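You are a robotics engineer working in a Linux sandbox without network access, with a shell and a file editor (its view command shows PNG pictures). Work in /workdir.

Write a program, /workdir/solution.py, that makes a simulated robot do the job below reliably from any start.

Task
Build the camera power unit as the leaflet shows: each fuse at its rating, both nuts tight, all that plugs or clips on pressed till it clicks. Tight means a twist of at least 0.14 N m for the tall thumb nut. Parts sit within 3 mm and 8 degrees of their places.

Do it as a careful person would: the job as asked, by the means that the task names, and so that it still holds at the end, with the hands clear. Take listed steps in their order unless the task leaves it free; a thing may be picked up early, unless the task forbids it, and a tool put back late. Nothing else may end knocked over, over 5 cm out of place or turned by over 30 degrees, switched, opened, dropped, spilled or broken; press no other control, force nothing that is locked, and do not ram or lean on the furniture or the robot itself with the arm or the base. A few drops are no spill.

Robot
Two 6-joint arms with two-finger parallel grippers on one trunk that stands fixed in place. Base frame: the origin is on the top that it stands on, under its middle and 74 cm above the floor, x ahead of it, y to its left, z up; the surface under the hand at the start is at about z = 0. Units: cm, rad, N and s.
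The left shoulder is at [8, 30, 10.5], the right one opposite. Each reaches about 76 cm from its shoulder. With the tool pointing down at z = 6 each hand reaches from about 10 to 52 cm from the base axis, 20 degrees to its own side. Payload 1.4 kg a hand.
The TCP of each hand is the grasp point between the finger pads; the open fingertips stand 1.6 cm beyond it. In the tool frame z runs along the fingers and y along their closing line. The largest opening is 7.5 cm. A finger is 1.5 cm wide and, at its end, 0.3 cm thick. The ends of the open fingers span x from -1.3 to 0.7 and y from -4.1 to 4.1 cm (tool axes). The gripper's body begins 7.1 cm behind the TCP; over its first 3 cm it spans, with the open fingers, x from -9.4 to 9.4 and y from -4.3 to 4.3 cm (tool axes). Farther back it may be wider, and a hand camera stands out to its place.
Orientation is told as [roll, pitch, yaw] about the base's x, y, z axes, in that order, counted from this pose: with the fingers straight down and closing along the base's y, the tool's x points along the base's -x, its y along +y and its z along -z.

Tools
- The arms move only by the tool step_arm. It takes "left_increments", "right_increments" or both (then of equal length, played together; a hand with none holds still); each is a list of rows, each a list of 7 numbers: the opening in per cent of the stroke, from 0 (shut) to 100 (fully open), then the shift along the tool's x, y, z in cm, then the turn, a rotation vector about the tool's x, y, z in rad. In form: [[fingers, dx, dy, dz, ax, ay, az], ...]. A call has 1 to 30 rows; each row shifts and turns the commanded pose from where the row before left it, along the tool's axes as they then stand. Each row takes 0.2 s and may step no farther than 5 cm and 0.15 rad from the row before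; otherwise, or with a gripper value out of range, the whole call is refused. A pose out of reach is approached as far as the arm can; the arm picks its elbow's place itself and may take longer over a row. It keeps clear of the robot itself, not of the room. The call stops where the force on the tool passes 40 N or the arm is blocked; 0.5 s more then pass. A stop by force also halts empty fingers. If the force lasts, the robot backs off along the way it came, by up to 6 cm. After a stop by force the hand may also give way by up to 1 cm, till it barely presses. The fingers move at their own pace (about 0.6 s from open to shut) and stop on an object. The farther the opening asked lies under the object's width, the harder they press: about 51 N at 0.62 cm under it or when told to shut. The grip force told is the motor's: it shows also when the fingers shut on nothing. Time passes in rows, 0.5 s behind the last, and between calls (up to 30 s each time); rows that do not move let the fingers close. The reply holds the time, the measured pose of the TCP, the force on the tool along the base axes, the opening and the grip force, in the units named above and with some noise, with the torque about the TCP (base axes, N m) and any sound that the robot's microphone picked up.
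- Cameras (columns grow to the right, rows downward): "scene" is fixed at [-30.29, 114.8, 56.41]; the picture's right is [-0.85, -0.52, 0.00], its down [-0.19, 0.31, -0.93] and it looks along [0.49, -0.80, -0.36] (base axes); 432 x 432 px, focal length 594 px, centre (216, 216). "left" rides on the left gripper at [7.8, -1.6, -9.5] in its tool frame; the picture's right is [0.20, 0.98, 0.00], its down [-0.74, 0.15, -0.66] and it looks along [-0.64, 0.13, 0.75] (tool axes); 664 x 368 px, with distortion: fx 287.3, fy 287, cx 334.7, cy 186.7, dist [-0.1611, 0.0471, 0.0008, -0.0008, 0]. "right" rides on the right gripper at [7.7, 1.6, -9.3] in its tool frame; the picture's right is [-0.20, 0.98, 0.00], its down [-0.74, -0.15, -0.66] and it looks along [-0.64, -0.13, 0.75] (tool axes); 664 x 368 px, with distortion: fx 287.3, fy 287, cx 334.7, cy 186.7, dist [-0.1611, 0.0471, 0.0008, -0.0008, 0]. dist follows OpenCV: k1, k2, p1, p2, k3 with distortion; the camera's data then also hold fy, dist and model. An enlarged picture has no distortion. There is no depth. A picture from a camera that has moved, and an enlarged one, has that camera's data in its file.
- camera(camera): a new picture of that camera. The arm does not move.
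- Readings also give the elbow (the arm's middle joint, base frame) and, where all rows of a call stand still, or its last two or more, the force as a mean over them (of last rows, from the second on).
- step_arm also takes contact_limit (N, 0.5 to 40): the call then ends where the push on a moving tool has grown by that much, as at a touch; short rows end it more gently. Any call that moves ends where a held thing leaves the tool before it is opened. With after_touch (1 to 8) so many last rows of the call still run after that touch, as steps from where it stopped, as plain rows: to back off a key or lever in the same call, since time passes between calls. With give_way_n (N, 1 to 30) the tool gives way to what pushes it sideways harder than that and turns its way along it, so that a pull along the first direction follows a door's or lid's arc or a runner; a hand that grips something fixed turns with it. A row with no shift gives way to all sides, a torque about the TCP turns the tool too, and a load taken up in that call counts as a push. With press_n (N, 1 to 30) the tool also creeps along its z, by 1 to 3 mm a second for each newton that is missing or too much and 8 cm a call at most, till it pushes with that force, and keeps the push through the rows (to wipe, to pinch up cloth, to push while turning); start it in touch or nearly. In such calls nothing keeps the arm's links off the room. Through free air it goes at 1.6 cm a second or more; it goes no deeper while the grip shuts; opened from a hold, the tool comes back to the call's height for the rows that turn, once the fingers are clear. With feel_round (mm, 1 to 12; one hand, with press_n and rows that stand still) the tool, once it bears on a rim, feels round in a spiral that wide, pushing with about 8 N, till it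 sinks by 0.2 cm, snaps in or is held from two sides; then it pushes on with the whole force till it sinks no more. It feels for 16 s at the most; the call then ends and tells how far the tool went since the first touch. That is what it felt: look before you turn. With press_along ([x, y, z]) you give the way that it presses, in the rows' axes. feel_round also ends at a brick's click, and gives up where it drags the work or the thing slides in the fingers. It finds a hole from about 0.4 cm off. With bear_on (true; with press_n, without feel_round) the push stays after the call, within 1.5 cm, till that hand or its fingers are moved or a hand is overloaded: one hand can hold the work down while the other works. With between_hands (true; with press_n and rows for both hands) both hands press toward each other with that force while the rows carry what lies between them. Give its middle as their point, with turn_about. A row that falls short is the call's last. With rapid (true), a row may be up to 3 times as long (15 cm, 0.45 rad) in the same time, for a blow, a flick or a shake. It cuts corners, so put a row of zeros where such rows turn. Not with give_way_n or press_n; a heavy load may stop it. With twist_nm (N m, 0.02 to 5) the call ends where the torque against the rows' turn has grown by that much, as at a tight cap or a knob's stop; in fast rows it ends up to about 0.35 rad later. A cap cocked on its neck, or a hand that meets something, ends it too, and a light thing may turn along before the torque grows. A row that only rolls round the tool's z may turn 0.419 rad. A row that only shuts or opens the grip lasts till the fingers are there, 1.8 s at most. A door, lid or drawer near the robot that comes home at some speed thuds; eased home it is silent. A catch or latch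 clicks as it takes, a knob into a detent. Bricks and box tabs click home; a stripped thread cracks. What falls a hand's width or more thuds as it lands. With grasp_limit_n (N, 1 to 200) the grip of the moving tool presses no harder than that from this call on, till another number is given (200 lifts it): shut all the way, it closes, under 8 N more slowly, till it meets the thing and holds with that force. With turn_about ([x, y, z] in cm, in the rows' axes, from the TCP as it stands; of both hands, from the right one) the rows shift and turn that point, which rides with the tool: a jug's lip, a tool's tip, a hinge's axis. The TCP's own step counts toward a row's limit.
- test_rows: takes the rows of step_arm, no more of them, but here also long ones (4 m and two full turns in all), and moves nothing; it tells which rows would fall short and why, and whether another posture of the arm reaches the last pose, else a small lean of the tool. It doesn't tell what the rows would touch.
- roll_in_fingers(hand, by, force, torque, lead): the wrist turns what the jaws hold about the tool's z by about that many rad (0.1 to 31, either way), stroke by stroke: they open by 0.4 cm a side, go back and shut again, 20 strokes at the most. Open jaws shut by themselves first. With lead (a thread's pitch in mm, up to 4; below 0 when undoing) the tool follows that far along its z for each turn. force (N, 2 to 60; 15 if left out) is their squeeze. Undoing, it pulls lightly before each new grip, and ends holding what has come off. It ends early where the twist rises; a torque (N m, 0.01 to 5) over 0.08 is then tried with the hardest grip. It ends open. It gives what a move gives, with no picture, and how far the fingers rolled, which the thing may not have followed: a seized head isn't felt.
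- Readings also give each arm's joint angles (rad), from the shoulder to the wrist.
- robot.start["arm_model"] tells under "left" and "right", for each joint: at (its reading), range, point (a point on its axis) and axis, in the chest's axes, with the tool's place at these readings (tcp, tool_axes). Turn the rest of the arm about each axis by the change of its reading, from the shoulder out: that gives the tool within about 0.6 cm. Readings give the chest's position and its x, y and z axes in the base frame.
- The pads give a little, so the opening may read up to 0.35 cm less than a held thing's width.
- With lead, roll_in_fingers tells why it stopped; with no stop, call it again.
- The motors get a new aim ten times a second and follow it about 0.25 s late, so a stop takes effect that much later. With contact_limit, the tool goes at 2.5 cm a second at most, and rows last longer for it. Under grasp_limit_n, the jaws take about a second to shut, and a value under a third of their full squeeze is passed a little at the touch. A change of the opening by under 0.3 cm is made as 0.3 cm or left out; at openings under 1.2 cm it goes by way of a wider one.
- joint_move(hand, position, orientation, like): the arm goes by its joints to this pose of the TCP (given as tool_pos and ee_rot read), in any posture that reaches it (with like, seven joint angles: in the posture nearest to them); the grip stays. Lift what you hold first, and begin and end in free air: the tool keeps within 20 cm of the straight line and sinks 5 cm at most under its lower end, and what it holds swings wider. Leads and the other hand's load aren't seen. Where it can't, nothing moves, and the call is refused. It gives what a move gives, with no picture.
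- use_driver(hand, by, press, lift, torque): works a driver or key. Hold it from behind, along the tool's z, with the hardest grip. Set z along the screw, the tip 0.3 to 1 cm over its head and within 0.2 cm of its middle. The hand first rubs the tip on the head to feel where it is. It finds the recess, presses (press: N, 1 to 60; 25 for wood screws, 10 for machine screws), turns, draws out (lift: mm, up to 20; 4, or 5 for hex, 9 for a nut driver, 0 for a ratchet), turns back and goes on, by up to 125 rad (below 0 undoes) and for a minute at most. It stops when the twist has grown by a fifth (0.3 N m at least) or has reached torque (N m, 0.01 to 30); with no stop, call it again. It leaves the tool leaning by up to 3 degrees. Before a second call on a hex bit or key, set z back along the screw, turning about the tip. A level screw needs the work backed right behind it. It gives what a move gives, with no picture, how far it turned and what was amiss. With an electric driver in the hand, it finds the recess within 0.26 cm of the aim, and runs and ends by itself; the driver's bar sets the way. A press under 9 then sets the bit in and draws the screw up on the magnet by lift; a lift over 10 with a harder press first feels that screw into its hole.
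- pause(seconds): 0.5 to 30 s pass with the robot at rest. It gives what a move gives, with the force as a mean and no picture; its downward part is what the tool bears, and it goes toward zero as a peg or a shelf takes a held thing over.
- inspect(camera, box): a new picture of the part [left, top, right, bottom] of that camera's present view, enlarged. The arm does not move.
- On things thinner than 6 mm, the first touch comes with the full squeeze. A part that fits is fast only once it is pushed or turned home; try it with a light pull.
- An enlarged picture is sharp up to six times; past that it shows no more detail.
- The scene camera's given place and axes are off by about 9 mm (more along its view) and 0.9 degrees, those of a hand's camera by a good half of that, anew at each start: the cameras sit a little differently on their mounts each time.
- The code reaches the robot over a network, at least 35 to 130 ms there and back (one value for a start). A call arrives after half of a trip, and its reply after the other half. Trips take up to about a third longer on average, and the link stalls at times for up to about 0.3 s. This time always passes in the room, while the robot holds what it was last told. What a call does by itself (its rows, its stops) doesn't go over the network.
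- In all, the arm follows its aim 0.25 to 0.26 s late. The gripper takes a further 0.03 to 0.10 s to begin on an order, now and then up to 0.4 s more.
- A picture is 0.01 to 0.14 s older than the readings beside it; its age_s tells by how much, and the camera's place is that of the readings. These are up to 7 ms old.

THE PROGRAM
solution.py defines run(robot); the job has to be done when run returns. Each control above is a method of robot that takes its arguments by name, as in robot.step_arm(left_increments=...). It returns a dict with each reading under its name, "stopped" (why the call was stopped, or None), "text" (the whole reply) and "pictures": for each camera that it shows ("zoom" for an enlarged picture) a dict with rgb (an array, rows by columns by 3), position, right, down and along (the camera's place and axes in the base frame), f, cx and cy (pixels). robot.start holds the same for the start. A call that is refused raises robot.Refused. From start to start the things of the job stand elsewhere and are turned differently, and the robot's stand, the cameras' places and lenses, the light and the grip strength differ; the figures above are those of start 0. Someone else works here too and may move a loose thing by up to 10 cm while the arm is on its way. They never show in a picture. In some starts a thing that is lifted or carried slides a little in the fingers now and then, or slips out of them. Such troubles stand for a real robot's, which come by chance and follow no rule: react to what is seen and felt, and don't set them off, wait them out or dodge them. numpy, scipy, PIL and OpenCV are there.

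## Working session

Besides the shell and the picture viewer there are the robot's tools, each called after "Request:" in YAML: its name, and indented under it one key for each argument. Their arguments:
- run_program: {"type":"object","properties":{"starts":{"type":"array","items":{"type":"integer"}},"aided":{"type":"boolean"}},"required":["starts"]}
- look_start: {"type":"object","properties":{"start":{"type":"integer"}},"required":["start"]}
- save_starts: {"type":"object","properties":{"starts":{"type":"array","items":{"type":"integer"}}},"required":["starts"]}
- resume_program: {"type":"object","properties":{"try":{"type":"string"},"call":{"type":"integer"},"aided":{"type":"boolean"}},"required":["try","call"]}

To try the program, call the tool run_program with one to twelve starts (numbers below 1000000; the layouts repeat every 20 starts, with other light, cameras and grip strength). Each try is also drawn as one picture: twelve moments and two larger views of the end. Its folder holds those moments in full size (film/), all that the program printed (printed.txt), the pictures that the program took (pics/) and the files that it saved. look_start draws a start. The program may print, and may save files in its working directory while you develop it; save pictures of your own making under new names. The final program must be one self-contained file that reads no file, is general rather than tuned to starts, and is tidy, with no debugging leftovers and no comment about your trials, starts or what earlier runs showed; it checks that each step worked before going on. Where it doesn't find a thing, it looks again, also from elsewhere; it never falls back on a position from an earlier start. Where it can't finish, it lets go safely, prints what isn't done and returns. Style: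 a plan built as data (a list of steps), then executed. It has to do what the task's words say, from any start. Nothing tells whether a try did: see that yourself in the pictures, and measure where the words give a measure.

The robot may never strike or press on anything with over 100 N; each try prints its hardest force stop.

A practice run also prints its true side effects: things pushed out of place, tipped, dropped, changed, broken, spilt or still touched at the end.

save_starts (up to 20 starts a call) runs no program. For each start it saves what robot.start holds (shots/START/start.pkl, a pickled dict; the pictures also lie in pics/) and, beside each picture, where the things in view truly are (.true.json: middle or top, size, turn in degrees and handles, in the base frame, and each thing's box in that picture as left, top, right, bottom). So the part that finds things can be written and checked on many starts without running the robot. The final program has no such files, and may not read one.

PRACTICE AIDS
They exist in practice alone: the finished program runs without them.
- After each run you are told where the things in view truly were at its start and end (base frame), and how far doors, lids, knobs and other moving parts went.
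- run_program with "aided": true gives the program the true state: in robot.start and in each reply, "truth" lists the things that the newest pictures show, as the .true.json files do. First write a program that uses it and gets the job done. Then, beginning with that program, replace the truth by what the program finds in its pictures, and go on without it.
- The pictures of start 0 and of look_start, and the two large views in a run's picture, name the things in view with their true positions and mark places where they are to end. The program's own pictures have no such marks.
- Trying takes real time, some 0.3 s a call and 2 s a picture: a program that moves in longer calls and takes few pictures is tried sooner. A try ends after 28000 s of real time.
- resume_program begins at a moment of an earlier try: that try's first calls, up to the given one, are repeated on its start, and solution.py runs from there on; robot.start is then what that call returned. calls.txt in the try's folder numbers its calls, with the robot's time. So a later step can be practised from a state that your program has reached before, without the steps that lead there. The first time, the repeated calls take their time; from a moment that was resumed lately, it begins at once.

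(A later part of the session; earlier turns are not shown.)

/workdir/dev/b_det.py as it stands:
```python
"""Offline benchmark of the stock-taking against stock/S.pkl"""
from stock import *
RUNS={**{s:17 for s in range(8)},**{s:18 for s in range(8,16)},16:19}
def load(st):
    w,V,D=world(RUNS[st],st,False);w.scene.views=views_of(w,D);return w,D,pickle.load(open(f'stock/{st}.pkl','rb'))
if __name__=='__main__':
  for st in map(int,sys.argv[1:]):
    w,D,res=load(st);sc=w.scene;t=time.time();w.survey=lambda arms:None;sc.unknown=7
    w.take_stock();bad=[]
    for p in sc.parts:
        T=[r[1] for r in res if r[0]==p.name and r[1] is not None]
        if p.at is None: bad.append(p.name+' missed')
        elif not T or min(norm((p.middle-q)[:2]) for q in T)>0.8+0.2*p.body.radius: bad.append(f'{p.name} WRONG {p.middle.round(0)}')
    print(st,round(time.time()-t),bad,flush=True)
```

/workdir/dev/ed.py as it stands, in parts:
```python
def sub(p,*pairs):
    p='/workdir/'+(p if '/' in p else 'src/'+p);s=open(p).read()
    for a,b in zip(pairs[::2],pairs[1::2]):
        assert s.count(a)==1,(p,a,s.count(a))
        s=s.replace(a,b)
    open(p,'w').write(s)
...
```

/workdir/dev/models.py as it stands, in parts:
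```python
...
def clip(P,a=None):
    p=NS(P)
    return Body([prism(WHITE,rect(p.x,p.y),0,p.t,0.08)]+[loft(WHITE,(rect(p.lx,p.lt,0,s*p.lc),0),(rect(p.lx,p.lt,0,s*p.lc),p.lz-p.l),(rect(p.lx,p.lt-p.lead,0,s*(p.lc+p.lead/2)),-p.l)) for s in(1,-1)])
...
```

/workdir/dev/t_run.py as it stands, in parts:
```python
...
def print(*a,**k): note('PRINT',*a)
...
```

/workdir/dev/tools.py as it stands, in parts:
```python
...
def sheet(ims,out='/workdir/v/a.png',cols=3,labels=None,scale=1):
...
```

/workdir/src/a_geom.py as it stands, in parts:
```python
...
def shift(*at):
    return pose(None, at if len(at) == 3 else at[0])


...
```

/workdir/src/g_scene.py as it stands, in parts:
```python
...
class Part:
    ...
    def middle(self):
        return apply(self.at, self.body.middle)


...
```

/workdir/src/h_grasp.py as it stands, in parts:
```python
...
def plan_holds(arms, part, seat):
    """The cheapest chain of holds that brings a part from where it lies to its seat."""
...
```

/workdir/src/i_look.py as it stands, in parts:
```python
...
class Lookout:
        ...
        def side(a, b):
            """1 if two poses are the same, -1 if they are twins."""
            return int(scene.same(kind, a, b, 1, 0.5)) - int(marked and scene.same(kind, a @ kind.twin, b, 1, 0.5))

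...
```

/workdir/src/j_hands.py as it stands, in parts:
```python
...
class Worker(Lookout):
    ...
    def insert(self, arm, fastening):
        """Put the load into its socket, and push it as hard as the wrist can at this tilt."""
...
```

```bash
cd /workdir/dev
cat ed.py; sed -n 45,170p ../src/b_solid.py
```

```text
def sub(p,*pairs):
    p='/workdir/'+(p if '/' in p else 'src/'+p);s=open(p).read()
    for a,b in zip(pairs[::2],pairs[1::2]):
        assert s.count(a)==1,(p,a,s.count(a))
        s=s.replace(a,b)
    open(p,'w').write(s)
def span(p,a,b,new):
    """replace from a up to (not including) b"""
    p='/workdir/'+(p if '/' in p else 'src/'+p);s=open(p).read()
    assert s.count(a)==1,(p,a,s.count(a))
    i=s.index(a);j=s.index(b,i+1) if b else len(s)
    open(p,'w').write(s[:i]+new+s[j:])
        for i in np.flatnonzero(near.any(1)):
            piece, idx = self.pieces[i], np.flatnonzero(near[i])
            slope = piece.planes[:, :3] @ rays[idx].T
            slope[slope == 0] = 1e-12
            t = -(piece.planes[:, :3] @ origin + piece.planes[:, 3])[:, None] / slope
            entering = np.where(slope < 0, t, -np.inf)
            enter, leave = entering.max(0), np.where(slope > 0, t, np.inf).min(0)
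            hit = (enter < leave) & (enter > 0) & (enter < reach[idx])
            idx = idx[hit]
            reach[idx], colour[idx] = enter[hit], piece.colour
            normal[idx] = piece.planes[entering[:, hit].argmax(0), :3]
        return reach, normal, colour

    def clearance(self, points, limit=3.0):
        """Roughly how far each point is from the body; below 0 inside it."""
        gap = np.full(len(points), limit)
        low, high = points.min(0) - limit, points.max(0) + limit
        for piece in self.pieces:
            if piece.solid and (piece.high > low).all() and (piece.low < high).all():
                gap = np.minimum(gap, (piece.planes[:, :3] @ points.T + piece.planes[:, 3:]).max(0))
        return gap

    def outline(self, pace):
        """Points along all edges, about pace apart."""
        solid = self.ends[[self.pieces[i].solid for i in self.owner]]
        points = np.vstack([np.linspace(a, b, int(norm(b - a) / pace) + 2) for a, b in solid])
        order = np.argsort(-np.linalg.norm(points - self.middle, axis=1))
        return points[order][np.unique(np.rint(points[order] / pace * 1.5), axis=0, return_index=True)[1]]


def cast(scene, origin, rays):
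    """Ray casting in a list of (body, pose); also tells which of them each ray hits."""
    reach, which = np.full(len(rays), np.inf), np.full(len(rays), -1)
    normal, colour = np.zeros((len(rays), 3)), np.zeros((len(rays), 3))
    for i, (body, at) in enumerate(scene):
        r, n, c = body.cast(apply(inv(at), origin), rays @ at[:3, :3])
        hit = r < reach
        reach[hit], normal[hit], colour[hit], which[hit] = r[hit], n[hit] @ at[:3, :3].T, c[hit], i
    return reach, normal, colour, which


def rect(dx, dy, x=0.0, y=0.0):
    return np.array([(-1, -1), (1, -1), (1, 1), (-1, 1)]) * (dx / 2, dy / 2) + (x, y)


def ring(radius, x=0.0, y=0.0, n=20):
    a = (np.arange(n) + 0.5) * 2 * math.pi / n
    return np.c_[np.cos(a), np.sin(a)] * radius * 2 / (1 + math.cos(math.pi / n)) + (x, y)


def loft(colour, *levels, rounding=0.0):
    """The convex solid through outlines, each given with its height."""
    return Piece(np.vstack([np.c_[outline, np.full(len(outline), z)] for outline, z in levels]), colour, True, rounding)


def prism(colour, outline, z0, z1, rounding=0.0):
    return loft(colour, (outline, z0), (outline, z1), rounding=rounding)


def patch(colour, outline, axis, level):
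    """A printed mark on a face; the outline is in the two other axes."""
    return Piece(np.vstack([np.insert(outline, axis, level + d, 1) for d in (-0.004, 0.004)]), colour, False)


def walls(colour, outer, inner, z0, z1, lead=0.0):
    """A tube between two outlines with as many corners, its mouth bevelled by lead."""
    pieces, middle = [], inner.mean(0)
    for i in range(len(outer)):
        side = [i - 1, i]
        if len(inner) == 4:
            mouth = inner + lead * np.sign(inner - middle)
        else:
            mouth = inner + lead * unit(inner - middle)
        levels = [(np.vstack([outer[side], inner[side]]), z0), (inner[side], z1 - lead),
                  (np.vstack([outer[side], mouth[side]]), z1)]
        pieces.append(loft(colour, *levels))
    return pieces


class Relief:
    """Heights over the bench, also widened by several margins, to test points for collisions."""

    CELL, CORNER, SHAPE = 0.1, np.array([-55.0, -70.0]), (1000, 1400)
    MARGINS = np.array([0, 0.1, 0.2, 0.3, 0.5, 0.8, 1.2, 1.8, 4.5])

    def __init__(self, scene, below=None):
        self.heights = np.zeros((len(self.MARGINS), *self.SHAPE), np.float16) if below is None else below.heights.copy()
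        for body, at in scene:
            self.add(body, at)

    def cells(self, points):
        return np.clip((points[..., :2] - self.CORNER) / self.CELL + 0.5, 0, np.array(self.SHAPE) - 1).astype(int)

    def add(self, body, at):
        corners = apply(at, body.corners)
        low, high = self.cells(corners.min(0) - self.MARGINS[-1]), self.cells(corners.max(0) + self.MARGINS[-1]) + 1
        top = np.zeros(high - low, np.float32)
        for piece in (p for p in body.pieces if p.solid):
            corners = apply(at, piece.corners)
            a, b = self.cells(corners.min(0)), self.cells(corners.max(0)) + 1
            x, y = (self.CORNER[k] + self.CELL * np.arange(a[k], b[k]) for k in (0, 1))
            upper, lower = np.full(b - a, corners[:, 2].max()), np.full(b - a, -np.inf)
            for nx, ny, nz, d in piece.planes @ inv(at):
                z = (0.4 * self.CELL * math.hypot(nx, ny) - d - nx * x[:, None] - ny * y) / (nz or 1e-9)
                upper, lower = (np.minimum(upper, z), lower) if nz >= 0 else (upper, np.maximum(lower, z))
            window = top[a[0] - low[0]:b[0] - low[0], a[1] - low[1]:b[1] - low[1]]
            np.maximum(window, np.where(upper >= lower, upper, 0), out=window)
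        grown = 0
        for heights, margin in zip(self.heights, self.MARGINS):
            while grown < round(margin / self.CELL):
                top = cv2.dilate(top, cv2.getStructuringElement((cv2.MORPH_CROSS, cv2.MORPH_RECT)[grown % 2], (3, 3)))
                grown += 1
            window = heights[low[0]:high[0], low[1]:high[1]]
            window[:] = np.maximum(window, top)

    def height(self, points, level=0):
        cells = self.cells(points)
        return self.heights[level, cells[..., 0], cells[..., 1]].astype(np.float32)

    def clear(self, points, level):
        """Whether all points along the last axis keep the margin of their level; downward, half of it does."""
        return (points[..., 2] - self.height(points, level) >= self.MARGINS[level] / 2).all(-1)

    def in_sight(self, eyes, points):
        way = unit(eyes - points)[..., None, :] * np.geomspace(0.6, 14, 14)[:, None]
        return self.clear(points[..., None, :] + way, 0)
```

```bash
cd /workdir/dev; python3 - <<'E'
from ed import *
sub('b_solid.py','low, high = points.min(0) - limit, points.max(0) + limit','low, high = points.min(0, initial=99) - limit, points.max(0, initial=-99) + limit')
E
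(OMP_NUM_THREADS=1 python3 b_det.py $(seq 1 16) > /tmp/det0.txt 2>&1 &)
cat > b_plan.py <<'E'
"""Offline benchmark of the planner against stock/S.pkl"""
from b_det import *
def setup(st):
    w,D,res=load(st)
    for p,r in zip(w.scene.parts,res): p.at=r[2]
    return w
if __name__=='__main__':
  for st in map(int,sys.argv[1:]):
    w=setup(st);sc=w.scene;t=time.time();out=[]
    for name,seat in SEATS:
        p=[p for p in sc.parts if p.name==name and not p.seated][0]
        if p.at is not None:
            try:
                h=plan_holds(w.arms,p,shift(seat));out.append(''.join(x.arm.side[0] if x.sunk is not None else '>' for x in h))
            except Trouble: out.append(f'[{name} {p.middle.round(1)} up {p.at[2,:3].round(2)}]')
        else: out.append('?')
        p.at,p.seated=shift(seat),True
    print(st,round(time.time()-t),' '.join(out),flush=True)
E
OMP_NUM_THREADS=1 timeout 570 python3 b_plan.py $(seq 0 16); sed -n 62,90p ../src/c_bench.py
```

```text
0 67 l l l lr r rrr l ll ll lr >l l lll llll lll r ?
1 42 l l r r r rr l lr rr lrl >l lrl rrl ll rl r rr
2 32 ll l l r r rr lr l ll l >l rrl rrrl rrl ll r rr
3 37 ll l l r r rr l [10 A fuse [ 0.8 38.8  0.6] up [ 0.92 -0.28  0.26]] l [5 A fuse [-8.8 27.   1.2] up [-1.  0.  0.]] >l lll lll ll ll r rl
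4 43 ll l r r r rrr l [10 A fuse [-0.2 34.3  1.3] up [-0.98  0.03 -0.21]] ll l r lrl ll rl rrl r rl
5 54 lr l rr rr l rrr l ll ll lll >l lll llr llr llr r rr
6 67 >r r l r r rrr l lr lrr [5 A fuse [ 0.7 29.6  1.2] up [-0.99 -0.04  0.1 ]] >l l rrl lll ll r rr
7 50 l l l r r rr lr lrr ll l >l lrl lrl ll lrl r rr
8 64 ll l ll rr r rr l l ll l >l lrl rrl ll lrl r rr
9 70 ll l lr rr [buzzer [  5.5 -38.6   1.5] up [ 0.   -0.69 -0.72]] rrr ll lr l [5 A fuse [-3.7 27.5  1.4] up [-0.96 -0.15  0.24]] >l lrl lrl lll ll r r
# height, back, front, inner face, outer face at the back and at the front
FINGER = ((1.6, -0.53, 0.7, 0.04, 0.33, 0.33), (-1.16, -2.5, 0.9, 0.04, 0.3, 0.69), (-4.5, -4.9, 1.0, 0.26, 0.6, 2.0),
          (-5.6, -9.6, 1.0, 0.3, 2.6, 2.5), (-6.9, -9.6, 1.0, 0.3, 2.6, 2.6))
FINGERTIP = np.array([0.08, 0, 1.6])
PALM = [prism(DARK, rect(10.2, 8.6, -4.3), -9.2, -6.6), prism(DARK, ring(2.9, -4.4, 0, 8), -19.5, -9.2),
        prism(DARK, rect(2.2, 4, -8), -11.6, -9.2)]
CAMERA_MOUNT = [loft(DARK, (rect(0.8, 6, 8.4), -12.6), (rect(3.4, 6, 8.4), -10.8), (rect(0.8, 6, 8.4), -9.1)),
                prism(DARK, rect(9, 3, 3), -12.6, -10.6)]


def finger_pieces(gap, sections=FINGER):
    def level(side, z, back, front, inner, outer_back, outer_front):
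        return np.c_[[front, back, back, front], side * (gap / 2 + np.array([inner, inner, outer_back, outer_front]))], z

    return [loft(DARK, level(side, *a), level(side, *b)) for side in (1, -1) for a, b in zip(sections, sections[1:])]


@functools.lru_cache(None)
def hand(gap, with_camera=True):
    return Body(finger_pieces(gap) + PALM + (CAMERA_MOUNT if with_camera else []))


PALM_POINTS = Body(PALM + CAMERA_MOUNT).outline(1.5)
FINGER_POINTS = np.vstack([Body(finger_pieces(2.0, FINGER[:2])).outline(0.45), Body(finger_pieces(2.0, FINGER[1:])).outline(1.0)])
HAND_LEVELS = np.r_[np.digitize(-FINGER_POINTS[:, 2], [-0.3, 1.3, 3]) + 1, np.full(len(PALM_POINTS), 5)]


def hand_points(gap):
    return np.vstack([FINGER_POINTS + np.sign(FINGER_POINTS[:, 1:2]) * Y * (gap / 2 - 1), PALM_POINTS])
```

```bash
cat /tmp/det0.txt; cd /workdir; cat src/f_move.py
```

```text
1 45 ['relay WRONG [-32.  51.   2.]', 'tamper contact missed', '3 A fuse missed', '10 A fuse missed', '5 A fuse missed', 'battery clip WRONG [ 11. -23.  10.]']
2 35 ['tamper contact missed', '3 A fuse missed', 'battery clip missed']
3 28 ['supply module missed', '3 A fuse missed', '10 A fuse missed', 'battery clip missed', '2 A fuse WRONG [12. 27.  1.]']
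4 35 ['relay missed', 'tamper contact missed', 'battery clip WRONG [13. 22.  8.]']
5 21 ['relay missed', 'tamper contact missed', 'battery clip missed']
6 31 ['relay missed', 'supply module WRONG [ 12. -23.  10.]', 'tamper contact missed', 'buzzer WRONG [-31.  50.   1.]', '3 A fuse missed', '10 A fuse missed', 'battery clip WRONG [23. 31.  5.]']
7 25 ['tamper contact missed', '10 A fuse missed', 'battery clip missed']
8 39 ['relay missed', 'buzzer missed', '3 A fuse missed', '10 A fuse missed']
9 43 ['relay missed', '10 A fuse missed', 'battery clip missed', '2 A fuse WRONG [ 10. -31.   2.]']
10 41 ['relay missed', 'buzzer missed', '10 A fuse missed', 'battery clip missed', '2 A fuse WRONG [ 13. -34.   2.]']
11 32 ['relay missed', 'tamper contact missed', 'buzzer missed', '10 A fuse missed', 'battery clip missed']
12 34 ['relay missed', 'supply module missed', 'tamper contact missed', 'buzzer WRONG [ -6. -19.   2.]', '3 A fuse missed']
13 27 ['supply module missed', 'tamper contact missed', 'battery clip WRONG [20. 33.  3.]']
14 34 ['tamper contact missed', 'buzzer missed', '3 A fuse missed', 'battery clip missed']
15 39 ['terminal block missed', 'tamper contact missed', '3 A fuse missed', 'battery clip missed']
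STIFFNESS = np.array([80, 80, 80, 10, 10, 10]) * 100.0  # of the joints, in N cm per rad
UPPER_LINK, FORE_LINK, WRIST_LINK = (Body([prism(WHITE, rect(w, w), -3.5, length + 3.5)])
                                     for w, length in ((8, UPPER_ARM), (8, FOREARM), (8, WRIST)))


class Arm:
    """One arm with its hand and camera. Poses are true ones, in the frame of the bench."""

    def __init__(self, robot, scene, side):
        self.robot, self.scene, self.side, self.other = robot, scene, side, None
        start = robot.start
        model = start["arm_model"][side]
        self.foot = shift(np.array(start["chest position"]) + np.array(model["point"][0]) * (1, 1, 0))
        ranges = np.array(model["range"])[[0, 1, 3, 4, 5, 6]] - np.array([0, 0, 0, 0, math.pi / 2, 0])[:, None]
        ranges[0], ranges[2, 0] = (-2.3, 2.3), FOREARM_BEND + 0.2
        self.low, self.high = ranges.T
        self.clicks, self.opening, self.load, self.drift, self.gain = 0, 100.0, None, EYE, 1.0
        self.take(start)
        self.aim, self.lead = forward(self.q)[0], np.zeros(6)
        self.lens = {key: start["pictures"][side][key] for key in ("f", "fy", "cx", "cy", "dist")}
        mount = inv(self.foot @ self.aim) @ camera_pose(start["pictures"][side])
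        self.linkage = Linkage(shift(-31, -3, 0) @ self.foot, mount)
        slopes = np.stack(np.meshgrid(np.arange(-60, 60), np.arange(-30, 30), [40]), -1).reshape(-1, 3) / 40
        past_hand = np.isinf(hand(STROKE, False).cast(mount[:3, 3], unit(slopes) @ mount[:3, :3].T)[0])
        past_hand &= (np.abs(slopes[:, 0]) < 1.28) & (np.abs(slopes[:, 1]) < 0.68)
        self.window = cv2.erode(np.uint8(past_hand).reshape(60, 120), np.ones((7, 7))) > 0
        pixels = start["pictures"][side]["rgb"].reshape(-1, 3) + 1.0
        self.white = np.median(unit(pixels[pixels.min(1) > np.percentile(pixels.min(1), 80)]), 0)

    # ---- state

    def take(self, reply):
        read = pose(tool_turn(*reply[self.side + "_ee_rot"]), reply[self.side + "_tool_pos"])
        self.q, self.gap = backward(inv(self.foot) @ read), reply[self.side + "_finger_gap"]
        self.reply = reply
        self.clicks += bool(re.search("heard.*(snap|click)", reply["text"]))
        if said(reply).strip(" |"):
            note("    said", self.side, said(reply)[:500])
        return reply

    @property
    def tool(self):
        return self.drift @ self.linkage.tools(self.q)

    @property
    def camera(self):
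        return self.drift @ self.linkage.shape(self.q)[0]

    @property
    def point(self):
        """The point that matters, in the tool's frame: the foot of the load, or else the fingertips."""
        return self.load.at[:3, 3] if self.load else FINGERTIP

    def hand_solid(self, with_camera=True):
        return hand(round(max(self.gap, 0), 1), with_camera), self.tool

    def solids(self):
        joints = self.linkage.shape(self.q)[1]
        links = [(link, pose(turn_onto(Z, unit(b - a)), a))
                 for link, a, b in zip((UPPER_LINK, FORE_LINK, WRIST_LINK), joints[1:], joints[2:])]
        return [self.hand_solid(), *links, *self.carried()]

    def carried(self):
        return [(self.load.part.body, self.tool @ self.load.at)] if self.load else []

    # ---- where it can be

    def reaches(self, q, margin=0.06):
        return ((q > self.low + margin) & (q < self.high - margin)).all(-1)

    def posture(self, tool, margin=0.03):
        """Joint angles for a tool pose; where a joint's range ends, the tool leans about its point instead."""
        q = self.linkage.joints(tool)
        for _ in range(0 if self.reaches(q, margin) else 4):
            near = self.linkage.tools(np.clip(q, self.low + margin, self.high - margin))
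            q = self.linkage.joints(shift(apply(tool, self.point) - apply(near, self.point)) @ near)
        return np.clip(q, self.low + margin, self.high - margin)

    def link_points(self, joints):
        share = np.linspace(0.2, 1, 5)[:, None]
        return np.concatenate([joints[:, None, 2] * (1 - share) + joints[:, None, 3] * share, joints[:, None, 4]], 1)

    def free(self, q, room=2.0, ease=7, headroom=1.0):
        """For many joint angles: whether the arm and its load are clear of everything, by margins up to the level ease."""
        ok, relief = self.reaches(q, 0.02), self.scene.relief()
        cameras, joints = self.linkage.shape(q[ok])
        points, levels = hand_points(self.gap), np.maximum(HAND_LEVELS + 2, 6)
        if self.load:
            points = np.vstack([points, apply(self.load.at, self.load.part.kind.points)])
            levels = np.r_[levels, np.full(len(points) - len(levels), 6)]
        points, links = carried(cameras @ inv(self.linkage.mount), points), self.link_points(joints)
        points[..., 2] -= np.broadcast_to(headroom, len(q))[ok, None]
        clear = relief.clear(points, np.minimum(levels, np.broadcast_to(ease, len(q))[ok, None]))
        points[..., 2] += np.broadcast_to(headroom, len(q))[ok, None]
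        clear &= relief.clear(links, -1) & (points[..., 2].min(1) > self.scene.unknown)
        ok[ok] = self.apart(clear, points, links, room)
        return ok

    def apart(self, clear, points, links, room):
        """Of the postures that are clear, those that also keep away from the other arm."""
        for body, at in self.other.solids():
            for some, margin in ((points[:, ::3], room), (links, room + 4)):
                if clear.any():
                    gap = body.clearance(apply(inv(at), some[clear].reshape(-1, 3)), margin)
                    clear[clear] = gap.reshape(clear.sum(), -1).min(1) >= margin
        return clear

    def stride(self, a, b):
        """Roughly how far the hand goes from one posture to another."""
        return np.linalg.norm((b - a) * (36, 34, 34, 26, 20, 13), axis=-1)

    def route(self, goal, room):
        """Postures that lead to the goal on straight, free lines; the margins shrink toward both ends."""
        def free(q):
            near = np.minimum(self.stride(q, start), self.stride(q, goal)) / squeeze
            return self.free(q, room, np.digitize(near, (0.5, 1.2, 2, 3, 4.5, 7, 10)), np.clip(near / 4 - 0.5, 0, 2 / squeeze))

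        def open_way(a, b):
            q = np.linspace(a, b, int(self.stride(a, b) / 1.2) + 3)
            return free(q[np.minimum(self.stride(q, start), self.stride(q, goal)) > 0.5 * squeeze - 0.5]).all()

        start, squeeze = np.clip(self.q, self.low + 0.03, self.high - 0.03), 1.1
        if open_way(start, goal):
            return [goal]
        for width, scatter, squeeze in ((0.2, 0, 1.1), (0.3, 0.06, 1.1), (0.4, 0.15, 1.1), (0.5, 0.3, 1.1), (0.6, 0.5, 1.1),
                                        (0.2, 0.03, 2), (0.4, 0.15, 2), (0.6, 0.5, 2), (0.3, 0.1, 4), (0.6, 0.5, 4)):
            lift = RANDOM.uniform(0, 1.5 * width, (40, 1, 1)) * (0, -1, 0, 0, 0, 0)
            share = RANDOM.uniform(0, 0.5, (40, 2, 1)) ** 2 * np.array([[2], [-2]]) + [[0], [1]]
            vias = start + (goal - start) * share + lift + RANDOM.normal(0, scatter, (40, 1, 6))
            vias = np.clip(vias, self.low + 0.05, self.high - 0.05)
            vias = vias[free(vias.reshape(-1, 6)).reshape(-1, 2).all(1)]
            for a, b in sorted(vias, key=lambda v: self.stride(start, v[0]) + self.stride(*v) + self.stride(v[1], goal)):
                if open_way(start, a) and open_way(b, goal) and open_way(a, b):
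                    return [a, b, goal]
        raise Trouble(f"no free way for the {self.side} arm")

    # ---- moving

    def follow(self, aims, pace=4.9, **options):
        """Lead the motors' aim along straight lines through these poses, pace cm a row. True if nothing stopped it."""
        chain = [self.aim]
        for aim in aims:
            step = step_between(chain[-1], aim)
            chain += list(between(chain[-1], aim, int(max(norm(step[:3]) / pace, norm(step[3:]) / min(0.08 + pace / 50, 0.148))) + 1))
        rows = [[self.opening, *map(float, step_between(a, b))] for a, b in zip(chain, chain[1:])]
        for first in range(0, len(rows), 30):
            reply = self.take(self.robot.step_arm(**{self.side + "_increments": rows[first:first + 30]}, **options))
            if reply["stopped"] or "out of reach" in reply["text"]:
                self.aim = forward(self.q)[0]
                return False
        self.aim = chain[-1]
        return True

    def travel(self, goal, room=2.0):
        """Go through free air to these joint angles."""
        postures, here = [], backward(self.aim)
        for via in self.route(goal, room):
            fine = forward(np.linspace(here, via, 12))[0]
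            most = np.abs(small_steps(np.linalg.inv(fine[:-1]) @ fine[1:])).max(0) * 11
            count = int(max(norm(most[:3]) / 4.2, norm(most[3:]) / 0.135, np.abs(via - here).max() / 0.15)) + 1
            shares = np.r_[np.arange(1, count), count - np.array([0.4, 0.1, 0])] / count
            postures += list(here + (via - here) * shares[:, None])
            here = via
        self.drift = EYE
        if not self.follow(forward(np.array(postures))[0]):
            raise Trouble(f"the {self.side} arm was stopped on its way: {self.reply['stopped']}")
        self.aim = nudged(self.aim, 0.2 * step_between(self.aim, forward(self.q)[0]))
        self.lead = backward(self.aim) - self.q
        self.lead -= np.clip(0.7 * self.lead, -0.005, 0.005)

    def travel_to(self, tool, room=2.0):
        goal = self.posture(tool)
        miss = step_between(tool, self.linkage.tools(goal))
        if norm(miss[:3]) > 1.5 or norm(miss[3:]) > 0.2:
            raise Trouble(f"the {self.side} arm does not reach there")
        self.travel(goal, room)

    def give(self, q):
        """How far each joint gives for a newton with which the tool's point presses down."""
        read, points, axes = forward(q)
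        return np.cross(axes, apply(read, self.point) - points) @ -Z / STIFFNESS

    def strength(self, tool=None):
        """The most force with which the tool's point can press down."""
        q = self.q if tool is None else self.linkage.joints(tool)
        give = self.give(q)
        room = np.clip(np.where(give > 0, self.high - q, q - self.low), 0.02, 0.36)
        return float((room / (np.abs(give) + 1e-9)).min())

    def aim_for(self, tool, force=0.0):
        """The motors' aim that holds the tool at a pose while its point presses down with a force."""
        q = self.posture(inv(self.drift) @ tool)
        return forward(np.clip(q + self.lead + force * self.give(q), self.low + 0.004, self.high - 0.004))[0]

    def slide(self, *targets, pace=1.5):
        """Move the tool straight through free air, and learn by how much it trails its aim."""
        moved = self.follow([self.aim_for(target) for target in targets], pace)
        self.lead += np.clip(0.7 * (backward(self.aim) - self.q - self.lead), -0.012, 0.012)
        return moved

    def ease_to(self, target, within=0.06, tries=3, pace=0.7):
        """Slide until the readings show the tool at the target; its height counts for less."""
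        for _ in range(tries):
            if not self.slide(target, pace=pace) or norm((apply(self.tool, self.point) - apply(target, self.point)) * (1, 1, 0.6)) < within:
                break

    def rise(self, by):
        self.slide(shift(by * way_out(self.tool)) @ self.tool)

    def open_to(self, gap, **options):
        self.opening = float(np.clip(gap / STROKE * 100, 0, 100))
        return self.follow([self.aim], **options)

    # ---- looking

    def vantages(self, targets, near, far, count=3000):
        """Free postures that look down on some of the targets; their cameras and which targets each one sees."""
        rise, bearing = np.arcsin(RANDOM.uniform(0.55, 1, count)), RANDOM.uniform(0, 2 * math.pi, count)
        toward = -np.c_[np.cos(rise) * np.cos(bearing), np.cos(rise) * np.sin(bearing), np.sin(rise)]
        ray = unit(np.c_[RANDOM.uniform(-0.45, 0.45, count), RANDOM.uniform(-0.45, -0.15, count), np.ones(count)])

        def frames(z, hint):
            x = unit(np.cross(hint, z))
            return np.stack([x, np.cross(z, x), z], -1)

        turns = frames(toward, RANDOM.normal(size=(count, 3))) @ frames(ray, Y).transpose(0, 2, 1)
        aimed = targets[RANDOM.integers(len(targets), size=count)]
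        cameras = poses(turns, aimed - toward * RANDOM.uniform(near, far, (count, 1)))
        q = self.linkage.joints(cameras @ inv(self.linkage.mount))
        keep = self.reaches(q, 0.1)
        keep[keep] = self.free(q[keep], 3.0)
        return q[keep], cameras[keep], self.sees(cameras[keep], targets)

    def sees(self, cameras, targets):
        local = carried(np.linalg.inv(cameras), targets)
        cells = np.clip(local[..., :2] / np.maximum(local[..., 2:], 1e-3) * 40 + (60, 30), 0, (119, 59)).astype(int)
        seen = self.window[cells[..., 1], cells[..., 0]] & (local[..., 2] < 34)
        camera, target = np.nonzero(seen)
        seen[seen] = self.scene.relief().in_sight(cameras[camera, :3, 3], targets[target] + 0.3 * Z)
        return seen

    def look(self, target=None, radius=None):
        """The whole picture, or an enlarged one of a ball round the target."""
        if target is None:
            picture = self.robot.camera(camera=self.side)["pictures"][self.side]
        else:
            lens = self.lens
            matrix = np.array([[lens["f"], 0, lens["cx"]], [0, lens["fy"], lens["cy"]], [0, 0, 1]])
            local = apply(inv(self.camera), target)
            ball = local + radius * np.vstack([np.eye(3), -np.eye(3)])
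            pixels = cv2.projectPoints(ball, np.zeros(3), np.zeros(3), matrix, np.array(lens["dist"], float))[0][:, 0]
            half = np.array([332, 184]) * np.clip(np.ptp(pixels, axis=0).max() / 368, 1 / 6, 1)
            middle = np.clip(pixels.mean(0), half, (664, 368) - half)
            box = [int(x) for x in np.r_[middle - half, middle + half]]
            picture = self.robot.inspect(camera=self.side, box=box)["pictures"]["zoom"]
        self.q = backward(inv(self.foot) @ camera_pose(picture) @ inv(self.linkage.given_mount))
        view = View(picture, self.camera, self.gain * self.white.mean() / self.white)
        view.arm, view.q, view.own = self, self.q, [self.hand_solid(False), *self.other.solids()]
        self.expose(view)
        return view

    def expose(self, view):
        """Bring a view to the brightness of the models, and learn the camera's colour cast from what is grey."""
        pixels = RANDOM.uniform(0, view.size - 1, (500, 2))
        pixels = pixels[view.holds(pixels)]
        _, normal, colour, which = cast([(BENCH, EYE), (TABLE, EYE), (SCENERY, EYE), *self.scene.solids(), *view.own, *self.carried()],
                                        view.eye, view.rays(pixels))
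        seen, known = view.colours(pixels) + 1, (which >= 0) & (which < 2) & (normal[:, 2] > 0.9)
        grey = known & (np.ptp(colour, axis=1) < 6) & (colour[:, 0] > 150) & (seen.max(1) < 250)
        if grey.sum() > 40 and view.f < 1.05 * self.lens["f"]:
            tint = np.clip(np.median(seen[grey] / seen[grey].mean(1, keepdims=True), 0) ** 0.5, 0.96, 1.04)
            self.white, view.rgb = self.white * tint, view.rgb / np.float32(tint)
        if known.sum() > 20:
            gain = np.float32(np.percentile(colour[known].sum(1) / seen[known].sum(1), 40))
            self.gain, view.rgb = self.gain * math.sqrt(gain), view.rgb * gain

    def anchor(self, view):
        """Find the bench in a view, and so where its camera truly stands. True if it was found."""
        spread, around = self.linkage.camera_spread(view.q) * 4, [(TABLE, EYE), *self.scene.solids(), *self.carried()]
        tries = [fit([view], BENCH, EYE, spread * share, around, 500) for share in (1, 0.3)]
        found = max(tries, key=lambda f: f.support)
        note("anchor", self.side, round(found.support, 2), found.count, step_between(view.at, inv(found.at) @ view.at))
        if found.support < 0.27 or found.count < 80:
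            return False
        view.moved(inv(found.at))
        self.linkage.learn(view.q, view.at, found.spread)
        self.drift = view.at @ inv(self.linkage.shape(view.q)[0])
        return True

    def find_fingers(self):
        """See where the camera sits with respect to the fingers. True if they were found."""
        view = self.look(apply(self.tool, -0.5 * Z), 3.2)
        body, mount = Body(finger_pieces(self.gap, FINGER[:3])), self.linkage.mount
        view.at, view.own = mount, []
        spread = spread_of(EYE, 0.15, 0.015) + adjoint(mount) @ self.linkage.spread[18:, 18:] @ adjoint(mount).T
        found = max((fit([view], body, EYE, spread) for _ in range(4)), key=lambda f: f.support)
        note("fingers", self.side, round(found.support, 2), step_between(EYE, found.at))
        if found.support > 0.3:
            self.linkage.seen_mount = inv(found.at) @ mount
        return found.support > 0.3
```

```bash
cd /workdir/dev; pkill -f b_det.py; rm -f ../v/*.png; cat > /tmp/a.py <<'E'
import sys;sys.path.insert(0,'/workdir/dev')
from b_det import *
w,D,res=load(int(sys.argv[1]));V=w.scene.views
ims=[]
for v in V:
    im=np.clip(v.rgb*0.9,0,255).astype('u1').copy()
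    ims.append(im[::-1,::-1].copy())
print(len(V),[v.eye.round(0) for v in V])
sheet(ims,cols=3,scale=0.85)
E
python3 /tmp/a.py 6
```

```text
16 [array([ 15., -33.,  25.]), array([ -5., -39.,  27.]), array([-22., -30.,  21.]), array([-10.,  -9.,  20.]), array([-22., -10.,  17.]), array([10., -2., 21.]), array([-13., -23.,  20.]), array([-30., -18.,  21.]), array([-8., 21., 28.]), array([-19.,  22.,  18.]), array([-7., 35., 20.]), array([-30.,  13.,  17.]), array([ 5.,  0., 24.]), array([-2., 14., 14.]), array([-22.,  -4.,  23.]), array([-19.,  12.,  21.])]
```

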